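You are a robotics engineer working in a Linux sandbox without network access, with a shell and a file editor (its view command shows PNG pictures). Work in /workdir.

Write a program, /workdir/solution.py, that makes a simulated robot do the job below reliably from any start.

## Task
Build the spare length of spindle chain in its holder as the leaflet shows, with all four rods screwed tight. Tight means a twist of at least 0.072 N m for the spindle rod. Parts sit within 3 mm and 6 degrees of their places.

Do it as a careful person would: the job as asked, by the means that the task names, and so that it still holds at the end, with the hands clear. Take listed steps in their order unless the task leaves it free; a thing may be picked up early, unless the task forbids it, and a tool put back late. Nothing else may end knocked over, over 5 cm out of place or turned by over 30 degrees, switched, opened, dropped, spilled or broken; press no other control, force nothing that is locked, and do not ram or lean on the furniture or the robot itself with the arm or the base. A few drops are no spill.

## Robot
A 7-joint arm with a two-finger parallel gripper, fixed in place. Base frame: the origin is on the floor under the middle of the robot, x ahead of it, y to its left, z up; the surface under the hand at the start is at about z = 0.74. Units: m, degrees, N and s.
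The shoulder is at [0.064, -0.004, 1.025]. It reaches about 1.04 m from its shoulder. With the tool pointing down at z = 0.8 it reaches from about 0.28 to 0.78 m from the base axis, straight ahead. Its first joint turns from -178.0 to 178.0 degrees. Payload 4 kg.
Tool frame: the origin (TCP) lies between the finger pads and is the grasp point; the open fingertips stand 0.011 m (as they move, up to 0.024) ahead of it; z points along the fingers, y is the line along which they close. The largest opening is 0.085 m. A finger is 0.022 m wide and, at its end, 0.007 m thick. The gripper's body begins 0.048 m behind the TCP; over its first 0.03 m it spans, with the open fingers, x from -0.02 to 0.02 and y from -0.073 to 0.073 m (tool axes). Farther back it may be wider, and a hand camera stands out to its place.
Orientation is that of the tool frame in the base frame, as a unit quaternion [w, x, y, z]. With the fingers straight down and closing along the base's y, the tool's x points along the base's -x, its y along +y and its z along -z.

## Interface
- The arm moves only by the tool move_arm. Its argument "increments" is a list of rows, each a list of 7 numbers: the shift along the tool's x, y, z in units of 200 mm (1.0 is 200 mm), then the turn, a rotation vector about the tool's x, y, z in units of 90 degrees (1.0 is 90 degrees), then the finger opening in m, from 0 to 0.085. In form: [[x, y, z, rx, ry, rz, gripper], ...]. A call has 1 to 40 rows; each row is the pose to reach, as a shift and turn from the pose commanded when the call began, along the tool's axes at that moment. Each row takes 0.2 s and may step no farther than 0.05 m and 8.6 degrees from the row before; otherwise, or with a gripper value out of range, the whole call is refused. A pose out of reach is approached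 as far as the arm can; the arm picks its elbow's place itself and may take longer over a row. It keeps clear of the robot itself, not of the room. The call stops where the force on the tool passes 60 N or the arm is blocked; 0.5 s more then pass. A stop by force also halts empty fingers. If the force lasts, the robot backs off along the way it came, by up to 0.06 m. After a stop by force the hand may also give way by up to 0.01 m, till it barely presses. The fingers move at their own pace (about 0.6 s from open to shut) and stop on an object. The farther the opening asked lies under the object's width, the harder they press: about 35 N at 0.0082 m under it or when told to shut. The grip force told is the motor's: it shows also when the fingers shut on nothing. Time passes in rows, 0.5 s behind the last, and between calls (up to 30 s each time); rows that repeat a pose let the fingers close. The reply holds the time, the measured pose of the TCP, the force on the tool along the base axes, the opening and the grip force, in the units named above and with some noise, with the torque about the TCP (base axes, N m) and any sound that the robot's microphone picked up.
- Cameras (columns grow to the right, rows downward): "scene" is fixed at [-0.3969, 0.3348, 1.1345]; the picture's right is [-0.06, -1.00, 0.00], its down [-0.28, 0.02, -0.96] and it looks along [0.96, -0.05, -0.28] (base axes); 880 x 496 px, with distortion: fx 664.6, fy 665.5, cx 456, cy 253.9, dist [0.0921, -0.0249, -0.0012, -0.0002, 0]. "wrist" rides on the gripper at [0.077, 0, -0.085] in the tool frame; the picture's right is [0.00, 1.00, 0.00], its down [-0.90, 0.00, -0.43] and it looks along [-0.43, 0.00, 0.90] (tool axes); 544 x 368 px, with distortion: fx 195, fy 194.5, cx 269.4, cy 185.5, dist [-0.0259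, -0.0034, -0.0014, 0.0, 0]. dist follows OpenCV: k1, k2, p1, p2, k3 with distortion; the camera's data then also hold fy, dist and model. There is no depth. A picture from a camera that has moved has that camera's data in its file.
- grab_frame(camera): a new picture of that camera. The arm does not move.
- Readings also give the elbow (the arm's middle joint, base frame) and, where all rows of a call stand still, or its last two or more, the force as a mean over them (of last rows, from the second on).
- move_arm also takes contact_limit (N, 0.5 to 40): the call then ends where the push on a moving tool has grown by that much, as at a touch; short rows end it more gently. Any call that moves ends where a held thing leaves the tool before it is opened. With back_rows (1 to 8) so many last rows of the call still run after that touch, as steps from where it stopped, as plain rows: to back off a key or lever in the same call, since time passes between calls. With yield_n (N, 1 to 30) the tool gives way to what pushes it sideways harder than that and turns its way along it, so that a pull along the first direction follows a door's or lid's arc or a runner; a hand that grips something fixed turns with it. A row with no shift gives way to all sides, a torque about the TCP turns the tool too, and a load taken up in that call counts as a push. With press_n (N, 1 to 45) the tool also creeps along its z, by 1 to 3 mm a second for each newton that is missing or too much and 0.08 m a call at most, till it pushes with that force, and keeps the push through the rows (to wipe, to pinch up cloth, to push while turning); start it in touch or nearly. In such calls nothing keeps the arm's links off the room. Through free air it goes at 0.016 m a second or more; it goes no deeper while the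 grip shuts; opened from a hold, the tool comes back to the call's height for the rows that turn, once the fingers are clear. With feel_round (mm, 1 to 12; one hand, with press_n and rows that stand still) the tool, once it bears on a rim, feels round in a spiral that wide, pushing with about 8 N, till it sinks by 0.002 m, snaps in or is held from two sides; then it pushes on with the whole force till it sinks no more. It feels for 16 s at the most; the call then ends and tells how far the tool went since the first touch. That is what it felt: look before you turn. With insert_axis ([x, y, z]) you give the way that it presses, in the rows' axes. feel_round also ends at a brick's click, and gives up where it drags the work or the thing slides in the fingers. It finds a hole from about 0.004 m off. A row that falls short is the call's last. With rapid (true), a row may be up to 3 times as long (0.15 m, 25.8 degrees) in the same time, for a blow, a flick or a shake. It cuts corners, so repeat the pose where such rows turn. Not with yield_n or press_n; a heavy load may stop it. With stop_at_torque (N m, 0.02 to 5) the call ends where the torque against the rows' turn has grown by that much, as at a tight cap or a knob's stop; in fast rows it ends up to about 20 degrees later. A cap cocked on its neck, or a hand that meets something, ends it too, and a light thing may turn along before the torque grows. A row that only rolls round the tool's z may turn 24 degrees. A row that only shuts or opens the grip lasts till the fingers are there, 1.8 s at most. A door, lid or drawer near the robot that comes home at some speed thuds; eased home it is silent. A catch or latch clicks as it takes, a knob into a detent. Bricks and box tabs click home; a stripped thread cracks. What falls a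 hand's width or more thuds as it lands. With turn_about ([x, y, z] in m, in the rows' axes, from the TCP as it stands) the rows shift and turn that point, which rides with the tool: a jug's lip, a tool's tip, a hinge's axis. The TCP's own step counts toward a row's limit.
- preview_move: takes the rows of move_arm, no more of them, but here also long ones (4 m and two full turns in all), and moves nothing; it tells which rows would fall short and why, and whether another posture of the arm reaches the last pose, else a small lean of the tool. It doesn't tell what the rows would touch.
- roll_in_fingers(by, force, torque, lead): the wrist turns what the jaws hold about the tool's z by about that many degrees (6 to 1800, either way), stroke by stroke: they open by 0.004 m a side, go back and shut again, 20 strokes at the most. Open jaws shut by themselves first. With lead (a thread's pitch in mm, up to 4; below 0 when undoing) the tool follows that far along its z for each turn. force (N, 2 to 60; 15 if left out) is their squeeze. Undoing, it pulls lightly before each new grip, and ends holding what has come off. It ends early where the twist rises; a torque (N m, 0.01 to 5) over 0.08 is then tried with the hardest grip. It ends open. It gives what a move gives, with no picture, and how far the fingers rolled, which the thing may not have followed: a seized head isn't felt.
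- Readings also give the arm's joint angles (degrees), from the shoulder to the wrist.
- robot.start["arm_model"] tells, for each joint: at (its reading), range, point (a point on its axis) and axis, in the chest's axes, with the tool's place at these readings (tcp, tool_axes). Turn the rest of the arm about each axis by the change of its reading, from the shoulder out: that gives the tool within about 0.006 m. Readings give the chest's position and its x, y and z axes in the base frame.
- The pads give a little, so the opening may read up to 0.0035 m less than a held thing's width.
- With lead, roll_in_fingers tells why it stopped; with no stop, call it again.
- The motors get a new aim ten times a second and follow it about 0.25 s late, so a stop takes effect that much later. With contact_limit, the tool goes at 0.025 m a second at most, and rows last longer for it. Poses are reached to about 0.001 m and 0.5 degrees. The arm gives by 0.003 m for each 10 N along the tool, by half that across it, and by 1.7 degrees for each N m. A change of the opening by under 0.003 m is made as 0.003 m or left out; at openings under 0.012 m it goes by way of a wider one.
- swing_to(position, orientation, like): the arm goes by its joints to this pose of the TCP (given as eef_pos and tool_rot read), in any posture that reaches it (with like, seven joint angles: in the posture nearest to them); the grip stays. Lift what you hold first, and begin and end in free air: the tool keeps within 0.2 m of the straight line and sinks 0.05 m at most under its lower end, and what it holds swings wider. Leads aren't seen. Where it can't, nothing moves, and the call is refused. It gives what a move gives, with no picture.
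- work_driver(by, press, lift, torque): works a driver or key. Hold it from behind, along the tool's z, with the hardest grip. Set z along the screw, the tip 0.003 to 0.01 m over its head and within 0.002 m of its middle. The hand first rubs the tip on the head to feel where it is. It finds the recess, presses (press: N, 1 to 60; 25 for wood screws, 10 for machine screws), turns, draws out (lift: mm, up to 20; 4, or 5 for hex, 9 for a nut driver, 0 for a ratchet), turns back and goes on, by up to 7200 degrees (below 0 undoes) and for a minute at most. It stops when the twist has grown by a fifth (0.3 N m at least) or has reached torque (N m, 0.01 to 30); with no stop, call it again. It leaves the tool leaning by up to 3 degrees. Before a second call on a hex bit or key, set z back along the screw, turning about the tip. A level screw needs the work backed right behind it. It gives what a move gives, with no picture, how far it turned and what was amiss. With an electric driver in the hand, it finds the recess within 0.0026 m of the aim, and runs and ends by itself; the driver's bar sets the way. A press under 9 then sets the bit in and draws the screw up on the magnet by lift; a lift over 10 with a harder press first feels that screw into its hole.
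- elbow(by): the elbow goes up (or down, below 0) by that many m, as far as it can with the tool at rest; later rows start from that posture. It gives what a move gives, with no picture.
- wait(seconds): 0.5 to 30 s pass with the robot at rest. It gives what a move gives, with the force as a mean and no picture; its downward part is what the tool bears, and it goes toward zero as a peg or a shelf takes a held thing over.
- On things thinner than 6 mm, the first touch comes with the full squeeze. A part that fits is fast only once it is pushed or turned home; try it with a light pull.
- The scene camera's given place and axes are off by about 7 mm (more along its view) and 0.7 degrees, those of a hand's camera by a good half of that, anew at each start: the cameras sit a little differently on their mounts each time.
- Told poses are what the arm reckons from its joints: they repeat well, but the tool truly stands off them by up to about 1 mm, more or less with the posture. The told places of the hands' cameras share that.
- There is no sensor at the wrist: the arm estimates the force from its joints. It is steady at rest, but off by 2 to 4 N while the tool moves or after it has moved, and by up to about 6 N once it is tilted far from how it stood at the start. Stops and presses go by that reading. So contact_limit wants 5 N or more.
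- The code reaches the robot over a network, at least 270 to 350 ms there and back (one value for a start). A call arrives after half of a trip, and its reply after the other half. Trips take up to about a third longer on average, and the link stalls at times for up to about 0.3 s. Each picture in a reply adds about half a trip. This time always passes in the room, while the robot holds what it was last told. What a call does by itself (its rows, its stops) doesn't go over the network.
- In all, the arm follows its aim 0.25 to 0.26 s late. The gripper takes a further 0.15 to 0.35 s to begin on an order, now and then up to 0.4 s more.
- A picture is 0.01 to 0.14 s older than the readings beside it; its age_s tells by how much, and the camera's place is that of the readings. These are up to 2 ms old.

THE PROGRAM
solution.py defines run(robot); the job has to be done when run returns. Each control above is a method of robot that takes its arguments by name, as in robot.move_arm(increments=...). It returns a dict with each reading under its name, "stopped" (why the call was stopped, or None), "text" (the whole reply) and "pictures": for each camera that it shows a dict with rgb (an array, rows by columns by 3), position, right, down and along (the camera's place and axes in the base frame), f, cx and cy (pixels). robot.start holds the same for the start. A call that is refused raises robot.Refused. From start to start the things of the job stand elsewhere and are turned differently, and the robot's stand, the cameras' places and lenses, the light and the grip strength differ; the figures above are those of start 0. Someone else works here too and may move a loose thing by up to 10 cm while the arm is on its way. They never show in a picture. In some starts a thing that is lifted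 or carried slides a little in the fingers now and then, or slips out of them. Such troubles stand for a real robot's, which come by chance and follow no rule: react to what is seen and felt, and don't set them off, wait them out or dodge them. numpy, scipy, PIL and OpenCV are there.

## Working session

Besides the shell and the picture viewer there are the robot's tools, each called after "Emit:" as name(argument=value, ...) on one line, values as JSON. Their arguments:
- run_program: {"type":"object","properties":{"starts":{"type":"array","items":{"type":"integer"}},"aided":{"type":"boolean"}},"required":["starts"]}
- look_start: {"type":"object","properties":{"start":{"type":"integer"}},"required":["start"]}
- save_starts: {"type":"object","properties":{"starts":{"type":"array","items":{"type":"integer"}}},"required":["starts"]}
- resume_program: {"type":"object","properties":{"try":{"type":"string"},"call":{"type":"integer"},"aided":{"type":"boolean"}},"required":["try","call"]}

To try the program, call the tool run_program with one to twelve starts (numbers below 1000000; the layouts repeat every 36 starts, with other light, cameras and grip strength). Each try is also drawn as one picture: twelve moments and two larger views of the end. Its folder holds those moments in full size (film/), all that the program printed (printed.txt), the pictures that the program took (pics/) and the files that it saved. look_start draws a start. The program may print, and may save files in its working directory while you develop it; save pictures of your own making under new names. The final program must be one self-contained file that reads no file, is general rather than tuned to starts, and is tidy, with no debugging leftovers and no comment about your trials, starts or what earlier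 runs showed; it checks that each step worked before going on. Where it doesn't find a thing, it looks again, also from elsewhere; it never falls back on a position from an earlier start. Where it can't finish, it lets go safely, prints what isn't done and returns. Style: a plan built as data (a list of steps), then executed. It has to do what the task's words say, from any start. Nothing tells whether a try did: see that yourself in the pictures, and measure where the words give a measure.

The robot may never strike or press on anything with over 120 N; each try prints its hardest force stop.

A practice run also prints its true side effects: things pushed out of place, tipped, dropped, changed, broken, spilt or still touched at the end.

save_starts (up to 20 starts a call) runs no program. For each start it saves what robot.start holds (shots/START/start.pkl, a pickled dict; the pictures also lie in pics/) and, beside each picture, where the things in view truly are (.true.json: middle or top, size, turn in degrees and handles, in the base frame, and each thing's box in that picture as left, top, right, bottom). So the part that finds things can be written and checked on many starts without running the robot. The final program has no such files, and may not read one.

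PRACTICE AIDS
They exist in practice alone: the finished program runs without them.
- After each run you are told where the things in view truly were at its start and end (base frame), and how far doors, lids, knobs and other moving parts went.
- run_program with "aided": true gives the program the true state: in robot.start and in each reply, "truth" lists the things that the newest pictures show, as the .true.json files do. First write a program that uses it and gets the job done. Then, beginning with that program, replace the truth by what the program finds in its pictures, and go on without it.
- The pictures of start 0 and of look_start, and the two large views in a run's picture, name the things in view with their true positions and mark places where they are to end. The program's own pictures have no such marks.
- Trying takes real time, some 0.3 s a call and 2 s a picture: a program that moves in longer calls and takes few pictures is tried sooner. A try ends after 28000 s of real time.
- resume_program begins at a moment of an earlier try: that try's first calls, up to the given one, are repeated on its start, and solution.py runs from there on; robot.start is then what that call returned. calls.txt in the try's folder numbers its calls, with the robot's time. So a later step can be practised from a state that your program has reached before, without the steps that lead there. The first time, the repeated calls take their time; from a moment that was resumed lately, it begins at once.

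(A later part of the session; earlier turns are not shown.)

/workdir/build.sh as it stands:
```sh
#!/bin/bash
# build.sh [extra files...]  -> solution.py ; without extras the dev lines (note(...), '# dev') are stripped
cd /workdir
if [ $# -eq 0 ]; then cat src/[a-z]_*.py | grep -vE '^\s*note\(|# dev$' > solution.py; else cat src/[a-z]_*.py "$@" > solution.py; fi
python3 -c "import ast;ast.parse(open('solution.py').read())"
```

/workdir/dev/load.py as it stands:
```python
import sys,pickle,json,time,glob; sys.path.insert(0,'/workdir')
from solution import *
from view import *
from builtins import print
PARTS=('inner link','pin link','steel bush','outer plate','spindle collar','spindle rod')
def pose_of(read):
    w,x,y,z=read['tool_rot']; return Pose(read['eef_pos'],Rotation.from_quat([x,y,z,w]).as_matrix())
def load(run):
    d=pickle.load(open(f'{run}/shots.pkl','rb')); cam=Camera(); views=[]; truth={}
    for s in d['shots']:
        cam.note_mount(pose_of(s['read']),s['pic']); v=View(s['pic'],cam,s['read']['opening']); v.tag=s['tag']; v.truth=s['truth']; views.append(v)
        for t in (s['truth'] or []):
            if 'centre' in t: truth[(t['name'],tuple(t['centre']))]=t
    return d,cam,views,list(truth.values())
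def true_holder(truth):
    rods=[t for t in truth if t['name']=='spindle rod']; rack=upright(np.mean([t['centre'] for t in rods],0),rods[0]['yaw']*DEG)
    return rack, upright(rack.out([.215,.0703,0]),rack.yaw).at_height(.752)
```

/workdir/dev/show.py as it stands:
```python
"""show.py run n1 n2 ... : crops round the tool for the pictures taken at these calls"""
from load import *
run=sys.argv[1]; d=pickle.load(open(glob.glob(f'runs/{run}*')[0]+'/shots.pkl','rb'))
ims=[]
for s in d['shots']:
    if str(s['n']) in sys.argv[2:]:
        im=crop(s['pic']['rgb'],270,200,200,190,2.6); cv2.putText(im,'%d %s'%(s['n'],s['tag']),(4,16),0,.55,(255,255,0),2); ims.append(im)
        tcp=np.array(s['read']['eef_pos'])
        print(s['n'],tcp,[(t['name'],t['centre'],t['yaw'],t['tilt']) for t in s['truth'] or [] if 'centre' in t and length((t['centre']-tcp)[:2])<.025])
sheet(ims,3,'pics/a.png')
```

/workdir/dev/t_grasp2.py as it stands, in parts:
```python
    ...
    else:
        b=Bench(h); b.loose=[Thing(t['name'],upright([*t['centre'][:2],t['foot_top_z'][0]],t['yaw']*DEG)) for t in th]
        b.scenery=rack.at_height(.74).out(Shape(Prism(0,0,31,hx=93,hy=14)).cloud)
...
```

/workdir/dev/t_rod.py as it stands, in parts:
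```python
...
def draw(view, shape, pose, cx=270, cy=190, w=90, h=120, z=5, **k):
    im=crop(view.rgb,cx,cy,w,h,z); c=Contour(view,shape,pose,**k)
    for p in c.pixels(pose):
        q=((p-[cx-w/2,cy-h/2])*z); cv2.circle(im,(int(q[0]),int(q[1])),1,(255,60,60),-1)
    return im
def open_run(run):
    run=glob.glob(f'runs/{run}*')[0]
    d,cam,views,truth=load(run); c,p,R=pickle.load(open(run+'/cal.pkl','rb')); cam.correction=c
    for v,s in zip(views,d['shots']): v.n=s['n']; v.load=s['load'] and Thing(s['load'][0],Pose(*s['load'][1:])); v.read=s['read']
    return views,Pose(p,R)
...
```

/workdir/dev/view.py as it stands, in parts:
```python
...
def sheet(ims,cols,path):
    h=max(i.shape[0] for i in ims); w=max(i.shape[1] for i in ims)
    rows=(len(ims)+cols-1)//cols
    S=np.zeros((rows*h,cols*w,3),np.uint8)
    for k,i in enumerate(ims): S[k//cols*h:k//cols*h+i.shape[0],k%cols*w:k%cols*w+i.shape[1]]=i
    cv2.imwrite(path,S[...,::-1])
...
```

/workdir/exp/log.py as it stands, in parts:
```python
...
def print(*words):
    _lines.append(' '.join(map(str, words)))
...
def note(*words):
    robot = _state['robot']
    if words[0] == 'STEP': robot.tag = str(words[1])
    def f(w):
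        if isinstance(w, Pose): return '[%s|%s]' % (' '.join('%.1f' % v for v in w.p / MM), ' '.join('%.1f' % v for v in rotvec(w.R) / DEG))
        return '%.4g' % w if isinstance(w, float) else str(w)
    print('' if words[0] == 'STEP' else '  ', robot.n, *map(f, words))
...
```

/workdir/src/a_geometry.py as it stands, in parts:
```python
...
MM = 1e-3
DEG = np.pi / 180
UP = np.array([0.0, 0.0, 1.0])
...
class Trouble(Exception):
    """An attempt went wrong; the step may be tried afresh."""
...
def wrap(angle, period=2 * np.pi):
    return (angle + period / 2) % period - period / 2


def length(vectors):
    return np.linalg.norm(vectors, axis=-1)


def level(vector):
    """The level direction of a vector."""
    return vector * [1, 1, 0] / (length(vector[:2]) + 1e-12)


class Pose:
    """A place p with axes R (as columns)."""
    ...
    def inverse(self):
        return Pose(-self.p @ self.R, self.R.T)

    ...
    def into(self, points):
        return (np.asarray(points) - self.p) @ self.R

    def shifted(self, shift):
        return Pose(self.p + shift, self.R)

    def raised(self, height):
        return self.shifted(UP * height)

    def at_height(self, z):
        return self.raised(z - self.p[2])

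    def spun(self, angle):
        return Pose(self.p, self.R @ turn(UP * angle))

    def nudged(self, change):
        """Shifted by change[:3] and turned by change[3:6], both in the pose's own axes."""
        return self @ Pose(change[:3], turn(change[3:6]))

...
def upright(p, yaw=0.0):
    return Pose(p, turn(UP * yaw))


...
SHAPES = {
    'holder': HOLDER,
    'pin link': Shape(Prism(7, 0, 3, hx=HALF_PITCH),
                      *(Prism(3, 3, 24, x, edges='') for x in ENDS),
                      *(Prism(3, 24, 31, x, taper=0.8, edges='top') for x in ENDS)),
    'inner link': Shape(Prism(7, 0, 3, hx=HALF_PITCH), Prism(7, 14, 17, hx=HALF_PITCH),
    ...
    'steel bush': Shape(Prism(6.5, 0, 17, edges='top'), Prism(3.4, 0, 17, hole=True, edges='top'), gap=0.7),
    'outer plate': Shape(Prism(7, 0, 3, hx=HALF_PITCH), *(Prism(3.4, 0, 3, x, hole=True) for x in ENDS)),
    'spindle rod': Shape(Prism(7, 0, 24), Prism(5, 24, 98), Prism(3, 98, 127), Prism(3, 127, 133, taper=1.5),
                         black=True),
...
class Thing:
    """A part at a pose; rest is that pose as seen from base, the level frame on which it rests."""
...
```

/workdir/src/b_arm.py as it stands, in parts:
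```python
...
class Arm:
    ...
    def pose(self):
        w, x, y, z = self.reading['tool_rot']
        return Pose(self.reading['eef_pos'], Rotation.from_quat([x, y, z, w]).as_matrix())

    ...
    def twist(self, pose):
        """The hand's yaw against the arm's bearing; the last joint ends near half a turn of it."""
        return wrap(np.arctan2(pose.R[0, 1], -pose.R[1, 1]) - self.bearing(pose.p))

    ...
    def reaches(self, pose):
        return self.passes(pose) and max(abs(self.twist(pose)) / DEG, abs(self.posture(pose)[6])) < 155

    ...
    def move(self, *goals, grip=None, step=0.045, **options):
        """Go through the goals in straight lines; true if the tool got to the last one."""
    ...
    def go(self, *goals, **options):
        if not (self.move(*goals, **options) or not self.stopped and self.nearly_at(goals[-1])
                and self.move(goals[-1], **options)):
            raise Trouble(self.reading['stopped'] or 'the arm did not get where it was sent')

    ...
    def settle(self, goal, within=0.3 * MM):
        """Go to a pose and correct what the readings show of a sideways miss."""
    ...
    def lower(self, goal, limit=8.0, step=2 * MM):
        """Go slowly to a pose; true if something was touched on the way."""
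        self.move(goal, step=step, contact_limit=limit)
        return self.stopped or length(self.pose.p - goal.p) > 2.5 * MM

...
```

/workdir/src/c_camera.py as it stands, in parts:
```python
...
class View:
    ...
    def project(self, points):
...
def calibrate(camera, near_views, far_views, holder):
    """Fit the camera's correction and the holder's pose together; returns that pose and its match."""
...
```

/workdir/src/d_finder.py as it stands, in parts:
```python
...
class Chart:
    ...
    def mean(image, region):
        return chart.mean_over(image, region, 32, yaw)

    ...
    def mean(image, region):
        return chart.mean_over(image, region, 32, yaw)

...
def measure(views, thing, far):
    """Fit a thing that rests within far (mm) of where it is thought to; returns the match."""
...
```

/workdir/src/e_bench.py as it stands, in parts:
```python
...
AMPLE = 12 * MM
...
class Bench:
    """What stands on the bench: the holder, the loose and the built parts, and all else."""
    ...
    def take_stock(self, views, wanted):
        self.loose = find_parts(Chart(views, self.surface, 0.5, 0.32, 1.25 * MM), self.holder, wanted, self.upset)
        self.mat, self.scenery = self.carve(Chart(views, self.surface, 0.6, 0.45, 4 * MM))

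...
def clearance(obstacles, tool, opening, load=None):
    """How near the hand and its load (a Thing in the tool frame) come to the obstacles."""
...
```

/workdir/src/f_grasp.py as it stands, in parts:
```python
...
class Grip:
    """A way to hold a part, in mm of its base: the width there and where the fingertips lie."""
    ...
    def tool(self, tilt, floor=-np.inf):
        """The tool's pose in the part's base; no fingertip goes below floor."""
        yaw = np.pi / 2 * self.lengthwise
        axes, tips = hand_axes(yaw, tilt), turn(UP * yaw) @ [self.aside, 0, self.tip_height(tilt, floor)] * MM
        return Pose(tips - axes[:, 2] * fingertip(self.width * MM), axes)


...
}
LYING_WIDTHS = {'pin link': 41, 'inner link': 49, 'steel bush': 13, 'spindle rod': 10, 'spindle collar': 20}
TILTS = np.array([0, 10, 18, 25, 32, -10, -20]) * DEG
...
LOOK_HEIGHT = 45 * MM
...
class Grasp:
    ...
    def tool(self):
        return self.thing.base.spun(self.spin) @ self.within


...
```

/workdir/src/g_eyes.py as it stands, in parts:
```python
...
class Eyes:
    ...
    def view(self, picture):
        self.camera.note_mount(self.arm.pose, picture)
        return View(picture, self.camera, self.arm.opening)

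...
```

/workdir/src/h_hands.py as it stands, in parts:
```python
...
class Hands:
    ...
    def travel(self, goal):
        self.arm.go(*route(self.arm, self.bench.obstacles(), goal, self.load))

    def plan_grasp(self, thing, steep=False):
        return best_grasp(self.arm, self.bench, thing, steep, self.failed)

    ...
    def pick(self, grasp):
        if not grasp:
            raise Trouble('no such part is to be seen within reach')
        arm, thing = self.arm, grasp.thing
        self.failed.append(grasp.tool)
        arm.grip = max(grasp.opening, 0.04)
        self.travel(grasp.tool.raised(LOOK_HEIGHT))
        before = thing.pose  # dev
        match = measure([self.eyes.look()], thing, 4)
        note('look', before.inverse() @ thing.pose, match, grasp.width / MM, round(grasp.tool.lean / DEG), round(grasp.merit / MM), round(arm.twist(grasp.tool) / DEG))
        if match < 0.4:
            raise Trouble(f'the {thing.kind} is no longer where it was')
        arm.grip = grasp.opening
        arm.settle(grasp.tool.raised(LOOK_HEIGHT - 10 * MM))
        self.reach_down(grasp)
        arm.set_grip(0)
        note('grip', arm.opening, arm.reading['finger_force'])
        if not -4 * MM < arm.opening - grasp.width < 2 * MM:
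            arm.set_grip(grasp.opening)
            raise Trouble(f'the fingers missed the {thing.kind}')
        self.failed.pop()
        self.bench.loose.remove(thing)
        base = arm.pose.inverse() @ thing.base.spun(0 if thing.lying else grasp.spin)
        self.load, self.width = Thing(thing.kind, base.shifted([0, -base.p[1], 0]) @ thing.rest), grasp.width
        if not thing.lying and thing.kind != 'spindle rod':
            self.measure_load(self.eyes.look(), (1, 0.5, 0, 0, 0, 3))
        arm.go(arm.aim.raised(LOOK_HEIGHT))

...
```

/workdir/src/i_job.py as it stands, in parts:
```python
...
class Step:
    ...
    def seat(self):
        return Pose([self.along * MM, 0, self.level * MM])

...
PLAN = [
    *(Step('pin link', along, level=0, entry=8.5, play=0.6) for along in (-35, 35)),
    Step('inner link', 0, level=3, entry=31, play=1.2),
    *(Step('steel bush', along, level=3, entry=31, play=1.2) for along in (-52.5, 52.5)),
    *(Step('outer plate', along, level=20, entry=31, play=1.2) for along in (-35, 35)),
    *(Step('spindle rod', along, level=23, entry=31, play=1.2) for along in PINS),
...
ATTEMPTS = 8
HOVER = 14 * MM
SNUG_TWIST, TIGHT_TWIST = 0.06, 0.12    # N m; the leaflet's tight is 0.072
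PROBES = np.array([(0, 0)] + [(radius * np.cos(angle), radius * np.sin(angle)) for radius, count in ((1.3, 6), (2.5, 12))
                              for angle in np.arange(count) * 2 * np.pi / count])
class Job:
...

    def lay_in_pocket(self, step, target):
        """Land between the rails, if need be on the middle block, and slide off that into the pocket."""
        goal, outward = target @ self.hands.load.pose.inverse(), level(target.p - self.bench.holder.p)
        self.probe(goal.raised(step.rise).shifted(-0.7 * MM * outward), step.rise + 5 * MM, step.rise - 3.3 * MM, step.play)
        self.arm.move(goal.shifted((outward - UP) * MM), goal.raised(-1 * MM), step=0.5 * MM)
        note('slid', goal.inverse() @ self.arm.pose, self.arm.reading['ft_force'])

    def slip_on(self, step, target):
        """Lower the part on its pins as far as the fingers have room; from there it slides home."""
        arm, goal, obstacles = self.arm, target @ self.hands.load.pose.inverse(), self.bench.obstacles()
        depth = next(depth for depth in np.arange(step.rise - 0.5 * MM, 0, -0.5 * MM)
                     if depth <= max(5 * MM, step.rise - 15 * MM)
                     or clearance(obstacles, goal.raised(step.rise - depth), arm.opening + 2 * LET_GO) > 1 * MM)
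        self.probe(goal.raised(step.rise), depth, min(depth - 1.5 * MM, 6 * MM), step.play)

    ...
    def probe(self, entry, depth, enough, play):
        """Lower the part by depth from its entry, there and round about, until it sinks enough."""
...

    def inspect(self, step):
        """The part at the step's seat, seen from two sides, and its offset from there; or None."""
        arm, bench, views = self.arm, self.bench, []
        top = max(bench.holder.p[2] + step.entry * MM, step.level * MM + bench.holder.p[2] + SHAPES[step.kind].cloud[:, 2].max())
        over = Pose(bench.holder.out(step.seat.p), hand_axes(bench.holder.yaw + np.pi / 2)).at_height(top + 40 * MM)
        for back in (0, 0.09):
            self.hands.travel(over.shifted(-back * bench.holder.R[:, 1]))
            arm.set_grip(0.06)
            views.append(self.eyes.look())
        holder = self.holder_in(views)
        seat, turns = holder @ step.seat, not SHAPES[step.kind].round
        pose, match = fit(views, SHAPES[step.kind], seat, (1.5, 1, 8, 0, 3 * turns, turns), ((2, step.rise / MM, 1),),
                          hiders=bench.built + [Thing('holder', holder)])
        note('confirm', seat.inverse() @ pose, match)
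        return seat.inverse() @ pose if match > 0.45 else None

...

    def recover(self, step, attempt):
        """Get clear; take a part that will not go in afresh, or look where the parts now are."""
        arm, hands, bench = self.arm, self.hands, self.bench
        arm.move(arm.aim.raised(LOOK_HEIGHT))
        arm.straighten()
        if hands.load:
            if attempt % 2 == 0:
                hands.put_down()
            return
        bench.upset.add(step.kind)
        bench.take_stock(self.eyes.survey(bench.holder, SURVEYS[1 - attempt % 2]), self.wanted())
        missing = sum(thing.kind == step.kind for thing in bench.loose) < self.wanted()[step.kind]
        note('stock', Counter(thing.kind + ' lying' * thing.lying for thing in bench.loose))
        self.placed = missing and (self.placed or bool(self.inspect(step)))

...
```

```bash
cd /workdir/dev; cat > t_tmp.py <<'E'
from t_rod import *
r='runs/018_start12'
d,cam,views,truth=load(r); c,p,R=pickle.load(open(r+'/cal.pkl','rb')); cam.correction=c
print(c, p, Pose(p,R).yaw/DEG)
rack,h=true_holder([t for t in truth if t['name'] in PARTS]); print(h.p,h.yaw/DEG, Pose(p,R).into(h.p)/MM)
for s in d['shots']:
    if s['n']>40 and s['n']<125: print(s['n'],s['read']['eef_pos'],[(t['centre'],t['yaw'],t['tilt']) for t in s['truth'] or [] if t['name']=='pin link'])
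print(cat:=open('t_rod.py').read()[:1500])
E
python3 t_tmp.py; python3 show.py 018_start12 45 56 58 60 90 101 103 105 116 >/dev/null
```

```text
[-0.00293159  0.002426   -0.00417389  0.00396979  0.00606974 -0.01081981
 -0.00065617 -0.54373316  0.40425814] [0.36506396 0.39153853 0.75173303] -45.141537523016034
[0.36426244 0.39231835 0.752     ] 135.0 [-1.11814195 -0.01810909  0.26697222]
42 [0.3919, 0.497, 0.7746] [([0.212, 0.368, 0.755], -57.0, 0), ([0.392, 0.499, 0.756], -57.0, 0)]
45 [0.3394, 0.4155, 0.8093] [([0.212, 0.368, 0.755], -57.0, 0), ([0.34, 0.417, 0.79], -45.0, 0)]
55 [0.3408, 0.417, 0.8196] [([0.212, 0.368, 0.755], -57.0, 0), ([0.34, 0.417, 0.769], -45.0, 3)]
58 [0.2764, 0.3535, 0.8207] [([0.212, 0.368, 0.755], -57.0, 0), ([0.34, 0.417, 0.769], -45.0, 3)]
60 [0.3411, 0.4167, 0.8303] [([0.212, 0.368, 0.755], -57.0, 0), ([0.34, 0.417, 0.769], -45.0, 3)]
64 [0.3399, 0.416, 0.7871] [([0.212, 0.368, 0.755], -57.0, 0), ([0.341, 0.416, 0.769], -45.0, 3)]
68 [0.3405, 0.4166, 0.8094] [([0.212, 0.368, 0.755], -57.0, 0), ([0.34, 0.417, 0.791], -46.0, 0)]
78 [0.3409, 0.4175, 0.8199] [([0.212, 0.368, 0.755], -57.0, 0), ([0.34, 0.417, 0.769], -45.0, 3)]
81 [0.2769, 0.3522, 0.8223] [([0.212, 0.368, 0.755], -57.0, 0), ([0.34, 0.417, 0.769], -45.0, 3)]
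83 [0.2125, 0.3674, 0.8197] [([0.212, 0.368, 0.755], -57.0, 0), ([0.34, 0.417, 0.769], -45.0, 3)]
87 [0.2119, 0.3668, 0.775] [([0.212, 0.368, 0.756], -57.0, 0), ([0.34, 0.417, 0.769], -45.0, 3)]
90 [0.3898, 0.3677, 0.8103] [([0.39, 0.369, 0.79], -48.0, 0), ([0.34, 0.417, 0.769], -45.0, 3)]
100 [0.3911, 0.3672, 0.822] [([0.389, 0.368, 0.767], -46.0, 0), ([0.34, 0.417, 0.769], -45.0, 3)]
103 [0.3252, 0.3036, 0.8217] [([0.389, 0.368, 0.767], -46.0, 0), ([0.34, 0.417, 0.769], -45.0, 3)]
105 [0.3904, 0.3674, 0.8366] [([0.389, 0.368, 0.767], -46.0, 0), ([0.34, 0.417, 0.769], -45.0, 3)]
112 [0.3914, 0.3688, 0.7917] [([0.389, 0.368, 0.768], -46.0, 0), ([0.34, 0.417, 0.769], -45.0, 3)]
116 [0.3891, 0.3664, 0.8095] [([0.387, 0.365, 0.785], -46.0, 0), ([0.34, 0.417, 0.769], -45.0, 3)]
from load import *
def draw(view, shape, pose, cx=270, cy=190, w=90, h=120, z=5, **k):
    im=crop(view.rgb,cx,cy,w,h,z); c=Contour(view,shape,pose,**k)
    for p in c.pixels(pose):
        q=((p-[cx-w/2,cy-h/2])*z); cv2.circle(im,(int(q[0]),int(q[1])),1,(255,60,60),-1)
    return im
def open_run(run):
    run=glob.glob(f'runs/{run}*')[0]
    d,cam,views,truth=load(run); c,p,R=pickle.load(open(run+'/cal.pkl','rb')); cam.correction=c
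    for v,s in zip(views,d['shots']): v.n=s['n']; v.load=s['load'] and Thing(s['load'][0],Pose(*s['load'][1:])); v.read=s['read']
    return views,Pose(p,R)
if __name__=='__main__':
    ims=[]
    for run,n in (('016_start6',308),('016_start6',268),('016_start6',274),('016_start13',295)):
        views,holder=open_run(run); v=[v for v in views if v.n==n][0]; tool=v.tool; load_=v.load
        frame = Pose(tool.out([0, 0, fingertip(v.opening) - 8 * MM]), hand_axes(np.arctan2(tool.R[0, 1], -tool.R[1, 1])))
        before=tool@load_.pose
        pose,m=fit([v],load_.shape,before,(0.3, 0.3, 0, 0.5, 3, 0), ((4, 6, 0.4),),frame)
        print(m, rotvec((frame.inverse()@pose@before.inverse()@frame).R)/DEG)
        ims+=[draw(v,load_.shape,before),draw(v,load_.shape,pose)]
    sheet(ims,4,'pics/a.png')
```

View /workdir/pics/a.png

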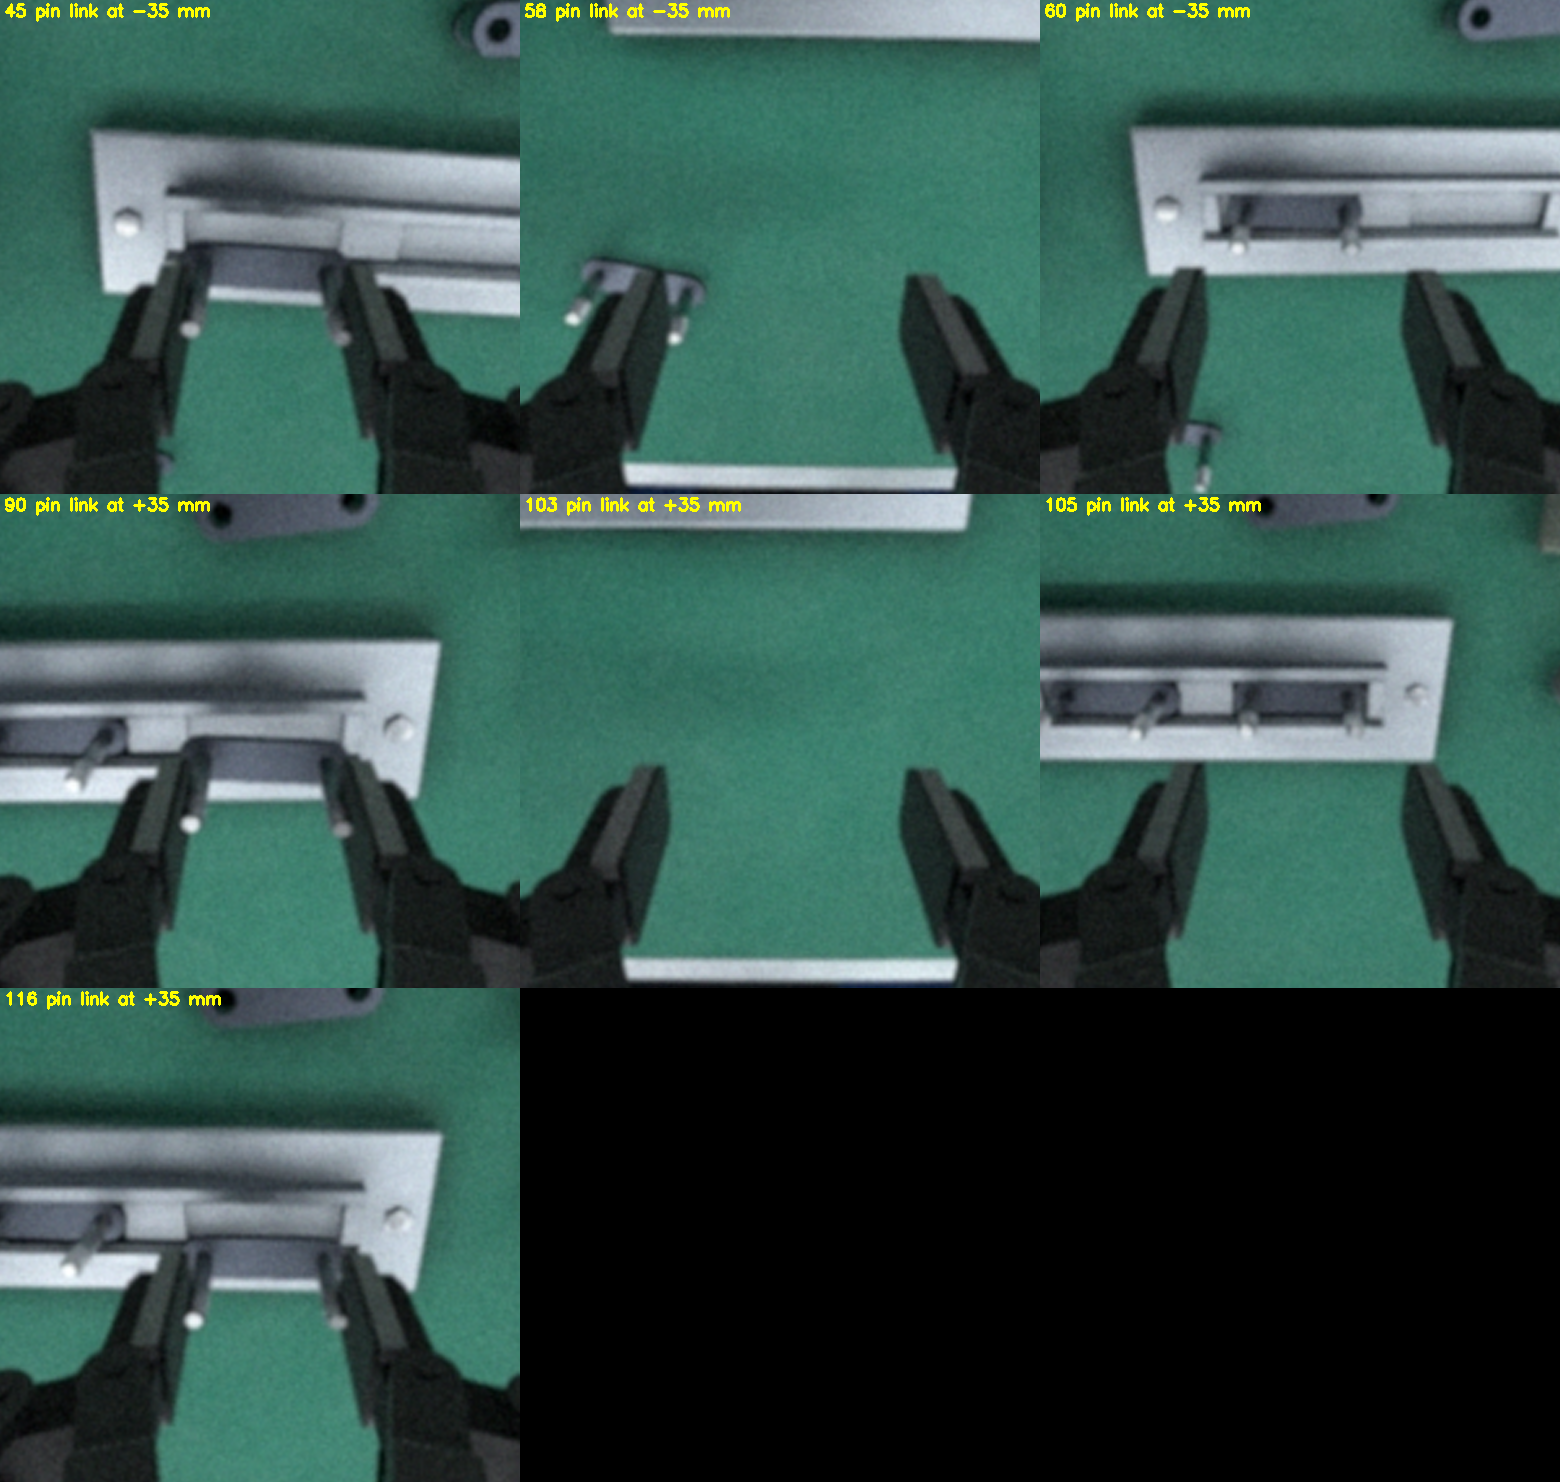

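```bash
cd /workdir/dev; cat > t_tmp.py <<'E'
from t_rod import *
r='runs/018_start12'
views,holder=open_run('018_start12')
ims=[]
for n in (35,83):
    v=[v for v in views if v.n==n][0]
    t=min([t for t in v.truth if t['name']=='pin link'],key=lambda t:length((t['centre']-v.tool.p)[:2]))
    th=Thing('pin link',upright([*t['centre'][:2],holder.p[2]-.012],t['yaw']*DEG)); p0=th.pose
    c=v.project(th.pose.p+UP*.01)
    ims.append(draw(v,th.shape,th.pose,int(c[0]),int(c[1]),90,70,8))
    m=measure([v],th,4); print(m,p0.into(th.pose.p)/MM,(th.pose.yaw-p0.yaw)/DEG)
    ims.append(draw(v,th.shape,th.pose,int(c[0]),int(c[1]),90,70,8))
sheet(ims,2,'pics/a.png')
E
python3 t_tmp.py; cd ..; for r in runs/01[678]_*; do echo $r $(grep -h " look " $r/log.txt | sed 's/.*\] //' | awk '{printf "%.2f ",$1}'); done
```

```text
0.5818353737327427 [ 1.83705937 -0.9265503   0.        ] 3.077625869892943
0.5746709165914726 [ 1.01899087 -0.86320346  0.        ] 2.1074156302141787
runs/016_start1
runs/016_start13
runs/016_start2
runs/016_start6
runs/017_start11 0.85 0.71 0.62 1.00 0.93 0.81 0.73 1.00 0.98 1.00 1.00 0.86 0.88 0.91 0.85
runs/017_start12
runs/017_start14 0.70 0.71 0.78 0.92 0.90 0.72 0.79 0.97 0.96 0.96 0.99 0.84 0.91 0.94 0.72
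runs/017_start16 0.95 0.74 0.63 1.00 1.00 0.78 0.87 1.00 1.00 1.00 1.00
runs/017_start18 0.79 0.75 0.69 0.76 0.79 0.98
runs/017_start19 0.97 0.82
runs/017_start20 0.87 0.92 0.81 1.00 1.00 0.77 0.89 0.91 0.95 0.94 0.92 0.93 0.93 0.94 0.97
runs/017_start4 0.95 0.95 0.85 1.00 1.00 0.83 0.79 0.96 0.99 0.96 0.98 0.89 0.88 0.87 0.95
runs/017_start7 0.93 0.70 0.84 1.00 1.00 0.85 0.84 0.97 0.95 0.94 0.94 0.97 0.84 0.92 0.91
runs/017_start9 0.90 0.68
runs/018_start12 0.57 0.49 0.56 0.50 0.34grep: runs/016_start1/log.txt: No such file or directory
grep: runs/016_start13/log.txt: No such file or directory
grep: runs/016_start2/log.txt: No such file or directory
grep: runs/016_start6/log.txt: No such file or directory
```

View /workdir/pics/a.png

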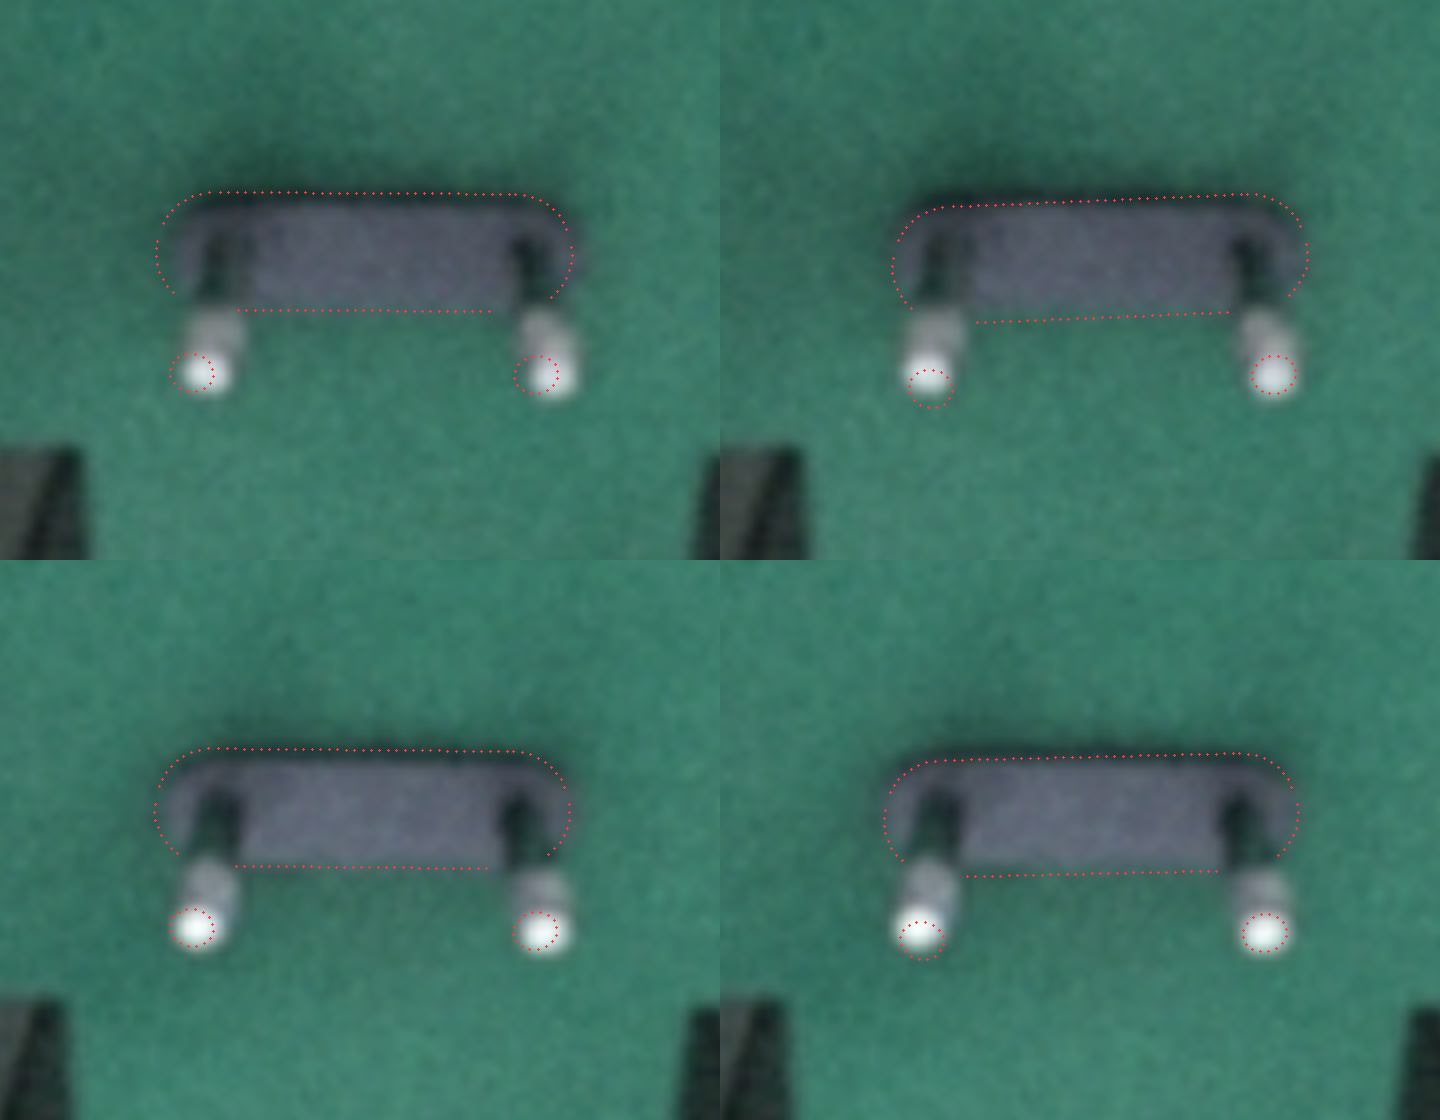

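```bash
cd /workdir/dev; cat > t_edge.py <<'E'
from t_rod import *
import re, collections, solution
def slopes(view, k, sig):
    image = cv2.GaussianBlur(view.rgb.astype(np.float32), (0, 0), 0.6)
    red, green, blue = np.log(np.moveaxis(image, 2, 0) + 6)
    greenish = (green - red > 0.3) & (blue - green < 0.08)
    mat = np.median(image[greenish], 0)
    tone = np.sqrt((image + 6) / np.float32(mat.mean() + 6))
    hue = k*(tone[...,1]-(tone[...,0]+tone[...,2])/2) if sig==0 else k*(tone[...,1]-tone[...,0]) if sig==1 else k*(green-red)*0.5 if sig==2 else k*0.3*view.bare
    tone=np.dstack([tone,hue]).astype(np.float32)
    gx, gy = (cv2.Sobel(tone, cv2.CV_32F, *order, ksize=3) / 8 for order in ((1, 0), (0, 1)))
    view.slopes = np.dstack([(gx * gx).sum(2), (gx * gy).sum(2), (gy * gy).sum(2)])/3
cases=[]
for r in sorted(glob.glob('runs/01[78]_*')):
    try: views,holder=open_run(r[5:]+'/../'+r[5:]) 
    except Exception as e: print(r,e); continue
    ns=[int(l.split()[0]) for l in open(r+'/log.txt') if ' look ' in l]
    for v in views:
        if v.n in ns:
            kind=v.tag.split(' at')[0]
            ts=[t for t in v.truth if t['name']==kind and t['tilt']==0]
            if not ts: continue
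            t=min(ts,key=lambda t:length((t['centre']-v.tool.p)[:2]))
            if length((t['centre']-v.tool.p)[:2])<.05 and t['foot_top_z'][0]<.7505+(kind=='outer plate')*.004: cases.append((r,v,kind,t,holder))
    del views
print(len(cases))
for k,sig in ((0,0),(1.5,0),(2.5,0),(1.5,1),(2.5,1),(1.5,2),(1.5,3)):
    rng=np.random.default_rng(0); res=collections.defaultdict(list)
    for r,v,kind,t,holder in cases:
        slopes(v,k,sig)
        p0=upright([*t['centre'][:2],holder.p[2]-.012+{'outer plate':.013,'spindle rod':.005}.get(kind,0)],t['yaw']*DEG)
        out=[]
        for i in range(2):
            th=Thing(kind,p0.nudged(np.r_[rng.uniform(-1.5,1.5,2)*MM,0,0,0,rng.uniform(-3,3)*DEG*(not SHAPES[kind].round)]))
            m=measure([v],th,4); e=p0.into(th.pose.p)/MM; out.append((m,e[0],e[1],wrap(th.pose.yaw-p0.yaw)/DEG))
        th=Thing(kind,p0.shifted([.012,.012,0])); m2=measure([v],th,4)
        res[kind]+=[o+(length(np.subtract(out[0][1:3],out[1][1:3])),m2) for o in out]
    print(k,sig)
    for kind,a in res.items():
        a=np.array(a); print('  %-15s match min %.2f mean %.2f | xy rms %.2f max %.2f | yaw rms %.2f max %.2f | rep max %.2f | off-match max %.2f'%(kind,a[:,0].min(),a[:,0].mean(),np.sqrt((a[:,1:3]**2).sum(1).mean()),length(a[:,1:3]).max(),a[:,3].std(),abs(a[:,3]).max(),a[:,4].max(),a[:,5].max()))
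E
time python3 t_edge.py
```

```text
runs/017_start12 [Errno 2] No such file or directory: 'runs/017_start12/../017_start12/shots.pkl'
99
0 0
  pin link        match min 0.48 mean 0.81 | xy rms 1.08 max 2.54 | yaw rms 1.00 max 3.21 | rep max 1.21 | off-match max 0.50
  inner link      match min 0.61 mean 0.76 | xy rms 1.10 max 1.61 | yaw rms 1.14 max 2.66 | rep max 0.02 | off-match max 0.39
  steel bush      match min 0.69 mean 0.94 | xy rms 1.21 max 2.34 | yaw rms 0.00 max 0.00 | rep max 0.01 | off-match max 0.46
  outer plate     match min 0.72 mean 0.80 | xy rms 1.10 max 2.00 | yaw rms 0.16 max 0.60 | rep max 0.05 | off-match max 0.51
  spindle rod     match min 0.92 mean 0.97 | xy rms 1.19 max 1.72 | yaw rms 0.00 max 0.00 | rep max 0.03 | off-match max 0.60
  spindle collar  match min 0.72 mean 0.90 | xy rms 1.35 max 2.16 | yaw rms 0.00 max 0.00 | rep max 0.07 | off-match max 0.31
1.5 0
  pin link        match min 0.73 mean 0.87 | xy rms 1.00 max 2.03 | yaw rms 0.35 max 0.91 | rep max 0.09 | off-match max 0.51
  inner link      match min 0.70 mean 0.83 | xy rms 1.03 max 1.37 | yaw rms 1.13 max 2.75 | rep max 0.01 | off-match max 0.47
  steel bush      match min 0.67 mean 0.94 | xy rms 1.21 max 2.34 | yaw rms 0.00 max 0.00 | rep max 0.01 | off-match max 0.46
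  outer plate     match min 0.72 mean 0.81 | xy rms 1.10 max 1.98 | yaw rms 0.17 max 0.58 | rep max 0.05 | off-match max 0.50
  spindle rod     match min 0.92 mean 0.97 | xy rms 1.18 max 1.72 | yaw rms 0.00 max 0.00 | rep max 0.05 | off-match max 0.60
  spindle collar  match min 0.72 mean 0.93 | xy rms 1.34 max 2.18 | yaw rms 0.00 max 0.00 | rep max 0.15 | off-match max 0.35
2.5 0
  pin link        match min 0.69 mean 0.83 | xy rms 1.11 max 2.07 | yaw rms 0.39 max 0.75 | rep max 0.06 | off-match max 0.49
  inner link      match min 0.73 mean 0.84 | xy rms 1.05 max 1.37 | yaw rms 1.03 max 2.54 | rep max 0.02 | off-match max 0.38
  steel bush      match min 0.67 mean 0.94 | xy rms 1.21 max 2.34 | yaw rms 0.00 max 0.00 | rep max 0.00 | off-match max 0.47
  outer plate     match min 0.73 mean 0.81 | xy rms 1.10 max 1.99 | yaw rms 0.16 max 0.57 | rep max 0.02 | off-match max 0.52
  spindle rod     match min 0.93 mean 0.97 | xy rms 1.17 max 1.74 | yaw rms 0.00 max 0.00 | rep max 0.03 | off-match max 0.60
  spindle collar  match min 0.69 mean 0.94 | xy rms 1.33 max 2.21 | yaw rms 0.00 max 0.00 | rep max 0.31 | off-match max 0.36
1.5 1
  pin link        match min 0.72 mean 0.86 | xy rms 1.05 max 2.04 | yaw rms 0.33 max 0.69 | rep max 0.03 | off-match max 0.51
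  inner link      match min 0.73 mean 0.84 | xy rms 1.05 max 1.42 | yaw rms 1.08 max 2.65 | rep max 0.01 | off-match max 0.38
  steel bush      match min 0.67 mean 0.94 | xy rms 1.21 max 2.34 | yaw rms 0.00 max 0.00 | rep max 0.01 | off-match max 0.46
  outer plate     match min 0.73 mean 0.81 | xy rms 1.10 max 2.00 | yaw rms 0.17 max 0.58 | rep max 0.03 | off-match max 0.50
  spindle rod     match min 0.92 mean 0.97 | xy rms 1.17 max 1.71 | yaw rms 0.00 max 0.00 | rep max 0.03 | off-match max 0.60
  spindle collar  match min 0.71 mean 0.94 | xy rms 1.33 max 2.20 | yaw rms 0.00 max 0.00 | rep max 0.26 | off-match max 0.36
2.5 1
  pin link        match min 0.67 mean 0.86 | xy rms 1.20 max 2.14 | yaw rms 0.36 max 0.72 | rep max 0.02 | off-match max 0.50
  inner link      match min 0.73 mean 0.86 | xy rms 1.09 max 1.47 | yaw rms 0.97 max 2.36 | rep max 0.03 | off-match max 0.39
  steel bush      match min 0.67 mean 0.93 | xy rms 1.21 max 2.35 | yaw rms 0.00 max 0.00 | rep max 0.01 | off-match max 0.47
  outer plate     match min 0.75 mean 0.82 | xy rms 1.10 max 2.01 | yaw rms 0.16 max 0.58 | rep max 0.01 | off-match max 0.52
  spindle rod     match min 0.93 mean 0.98 | xy rms 1.15 max 1.72 | yaw rms 0.00 max 0.00 | rep max 0.07 | off-match max 0.60
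  spindle collar  match min 0.56 mean 0.93 | xy rms 1.32 max 2.27 | yaw rms 0.00 max 0.00 | rep max 0.60 | off-match max 0.36
1.5 2
  pin link        match min 0.64 mean 0.79 | xy rms 1.21 max 2.15 | yaw rms 0.37 max 0.85 | rep max 0.04 | off-match max 0.39
  inner link      match min 0.71 mean 0.84 | xy rms 1.15 max 1.60 | yaw rms 0.89 max 2.21 | rep max 0.03 | off-match max 0.39
  steel bush      match min 0.67 mean 0.91 | xy rms 1.21 max 2.33 | yaw rms 0.00 max 0.00 | rep max 0.01 | off-match max 0.46
  outer plate     match min 0.73 mean 0.81 | xy rms 1.10 max 2.01 | yaw rms 0.16 max 0.58 | rep max 0.04 | off-match max 0.51
  spindle rod     match min 0.94 mean 0.98 | xy rms 1.16 max 1.72 | yaw rms 0.00 max 0.00 | rep max 0.04 | off-match max 0.60
  spindle collar  match min 0.56 mean 0.93 | xy rms 1.33 max 2.27 | yaw rms 0.00 max 0.00 | rep max 0.58 | off-match max 0.38
1.5 3
  pin link        match min 0.69 mean 0.91 | xy rms 1.33 max 2.31 | yaw rms 0.49 max 1.20 | rep max 0.19 | off-match max 0.38
  inner link      match min 0.70 mean 0.83 | xy rms 1.14 max 1.73 | yaw rms 0.72 max 1.89 | rep max 0.03 | off-match max 0.37
  steel bush      match min 0.67 mean 0.92 | xy rms 1.22 max 2.36 | yaw rms 0.00 max 0.00 | rep max 0.09 | off-match max 0.46
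  outer plate     match min 0.75 mean 0.81 | xy rms 1.11 max 2.03 | yaw rms 0.17 max 0.60 | rep max 0.06 | off-match max 0.52
  spindle rod     match min 0.94 mean 0.98 | xy rms 1.07 max 1.65 | yaw rms 0.00 max 0.00 | rep max 0.12 | off-match max 0.61
  spindle collar  match min 0.49 mean 0.86 | xy rms 1.44 max 2.40 | yaw rms 0.00 max 0.00 | rep max 1.16 | off-match max 0.36
real	1m16.110s
user	1m20.203s
sys	0m3.369s
```

```bash
cd /workdir; python3 - <<'E'
import re
def sub(path, old, new):
    s=open(path).read(); assert s.count(old)==1,(path,old,s.count(old)); open(path,'w').write(s.replace(old,new))
sub('src/c_camera.py','''        gx, gy = (cv2.Sobel(tone, cv2.CV_32F, *order, ksize=3) / 8 for order in ((1, 0), (0, 1)))
        self.slopes = np.dstack([(gx * gx).mean(2), (gx * gy).mean(2), (gy * gy).mean(2)])
''','''        tone = np.dstack([tone, 1.5 * (tone[..., 1] - tone[..., 0])])
        gx, gy = (cv2.Sobel(tone, cv2.CV_32F, *order, ksize=3) / 8 for order in ((1, 0), (0, 1)))
        self.slopes = np.dstack([(gx * gx).sum(2), (gx * gy).sum(2), (gy * gy).sum(2)]) / 3
''')
sub('src/h_hands.py','''        if match < 0.4:
            raise Trouble(f'the {thing.kind} is no longer''','''        if match < 0.5:
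            raise Trouble(f'the {thing.kind} is no longer''')
sub('src/f_grasp.py','''LYING_WIDTHS =''','''PRESSES = {
    'pin link': Grip(28, 31, True), 'inner link': Grip(8, 17), 'steel bush': Grip(9, 17),
    'outer plate': Grip(8, 3), 'spindle rod': Grip(0, 133, True), 'spindle collar': Grip(12, 22),
}
LYING_WIDTHS =''')
s=open('src/i_job.py').read()
a=s.index('    def lay_in_pocket'); b=s.index('    def slip_on')
s=s[:a]+'''    def lay_in_pocket(self, step, target):
        """Land between the rails, then slide off the middle block or the end wall into the pocket."""
        arm, goal = self.arm, target @ self.hands.load.pose.inverse()
        outward = level(target.p - self.bench.holder.p) * MM
        self.probe(goal.raised(step.rise).shifted(-0.5 * outward), step.rise + 5 * MM, 3 * MM, step.play)
        for push in (2, -2, 3):
            if arm.pose.p[2] > goal.p[2] + 1 * MM:
                aside = goal.shifted(push * outward)
                arm.move(aside.at_height(arm.pose.p[2] + 0.5 * MM), aside.raised(-1 * MM), goal.raised(-1 * MM),
                         step=0.5 * MM)
                note('slid', goal.inverse() @ self.arm.pose, self.arm.reading['ft_force'])

'''+s[b:]
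a=s.index('    def inspect'); b=s.index('    def recover')
s=s[:a]+'''    def press_home(self, step):
        """Press on the top of the step's part; how much too high that lies (below 0: nothing is there)."""
        arm, grip, obstacles = self.arm, PRESSES[step.kind], self.bench.obstacles()
        tool = max((self.bench.holder @ step.seat.spun(spin) @ grip.tool(0) for spin in (0, np.pi)), key=lambda pose: (
            arm.reaches(pose), clearance(obstacles, pose.raised(AMPLE), grip.width * MM) > 5 * MM, -abs(arm.twist(pose))))
        arm.go(arm.aim.raised(LOOK_HEIGHT))
        arm.grip = grip.width * MM
        self.hands.travel(tool.raised(step.rise + HOVER))
        arm.settle(tool.raised(step.rise + 5 * MM))
        arm.lower(arm.aim.at_height(tool.p[2] - 7 * MM))
        excess = arm.pose.p[2] - tool.p[2]
        note('press', tool.inverse() @ arm.pose, arm.stopped, arm.opening)
        arm.go(arm.aim.at_height(tool.p[2] + step.rise + HOVER))
        return excess

    def confirm(self, step):
        """Make sure that the part is home; one that is caught on the way is taken again."""
        excess = self.press_home(step)
        thing = Thing(step.kind, (self.bench.holder @ step.seat).raised(excess))
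        if excess < -HOME:
            raise Trouble(f'the {step.kind} is not in its place')
        if excess > HOME:
            if step.kind != 'spindle rod':
                self.bench.loose.append(thing)
                self.hands.pick(self.hands.plan_grasp(thing))
                self.placed = False
            raise Trouble(f'the {step.kind} is not home')
        self.bench.built.append(thing)

'''+s[b:]
s=s.replace("self.placed = missing and (self.placed or bool(self.inspect(step)))","self.placed = missing and self.press_home(step) > -HOME")
s=s.replace("HOVER = 14 * MM\n","HOVER = 14 * MM\nHOME = 2.8 * MM\n")
s=s.replace("' lying' * thing.lying","' lying' * int(thing.lying)")
open('src/i_job.py','w').write(s)
E
./build.sh exp/log.py; cd dev; cat > t_tmp.py <<'E'
from t_rod import *
for r in sorted(glob.glob('runs/01[78]_*')):
    try: d,cam,views,truth=load(r)
    except Exception: continue
    c,p,R=pickle.load(open(r+'/cal.pkl','rb')); old=Pose(p,R)
    vs=[v for v in views if v.tag=='']
    near=[vs[0]]+vs[-5:]; far=vs[1:-5]
    h,m=calibrate(cam,near,far,old.nudged([.003,.002,0,0,0,.01]))
    b=Bench(h); b.take_stock(near+far,Counter(s.kind for s in PLAN))
    tr=[t for t in d['start']['truth']] 
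    print(r,len(vs),'%.2f'%m,np.round(old.into(h.p)/MM,2),np.round((cam.correction-c)[:3]/MM,2),len(b.loose),'min score %.2f'%min(t.score for t in b.loose))
    del views,vs,near,far
E
python3 t_tmp.py
```

```text
runs/017_start11 14 0.95 [-0.03  0.03  0.16] [0.   0.   0.06] 15 min score 0.58
runs/017_start14 14 0.93 [-0.02  0.02  0.14] [0.03 0.04 0.08] 15 min score 0.54
runs/017_start16 14 0.95 [-0.03  0.03  0.1 ] [ 0.03 -0.07  0.2 ] 15 min score 0.62
runs/017_start18 14 0.92 [-0.02  0.01  0.13] [ 0.07 -0.03  0.1 ] 15 min score 0.52
runs/017_start19 14 0.97 [-0.02  0.02  0.09] [ 0.07 -0.03  0.12] 15 min score 0.59
runs/017_start20 14 0.97 [-0.04  0.01  0.1 ] [-0.02 -0.    0.17] 15 min score 0.58
runs/017_start4 14 0.98 [-0.01  0.01  0.12] [-0.05  0.03  0.13] 15 min score 0.59
runs/017_start7 14 0.96 [-0.05  0.02  0.13] [ 0.02 -0.02  0.17] 15 min score 0.60
runs/017_start9 14 0.94 [-0.04  0.02  0.11] [ 0.03 -0.01  0.14] 15 min score 0.58
runs/018_start12 14 0.92 [-0.05  0.03  0.13] [ 0.02 -0.11  0.2 ] 15 min score 0.46
```

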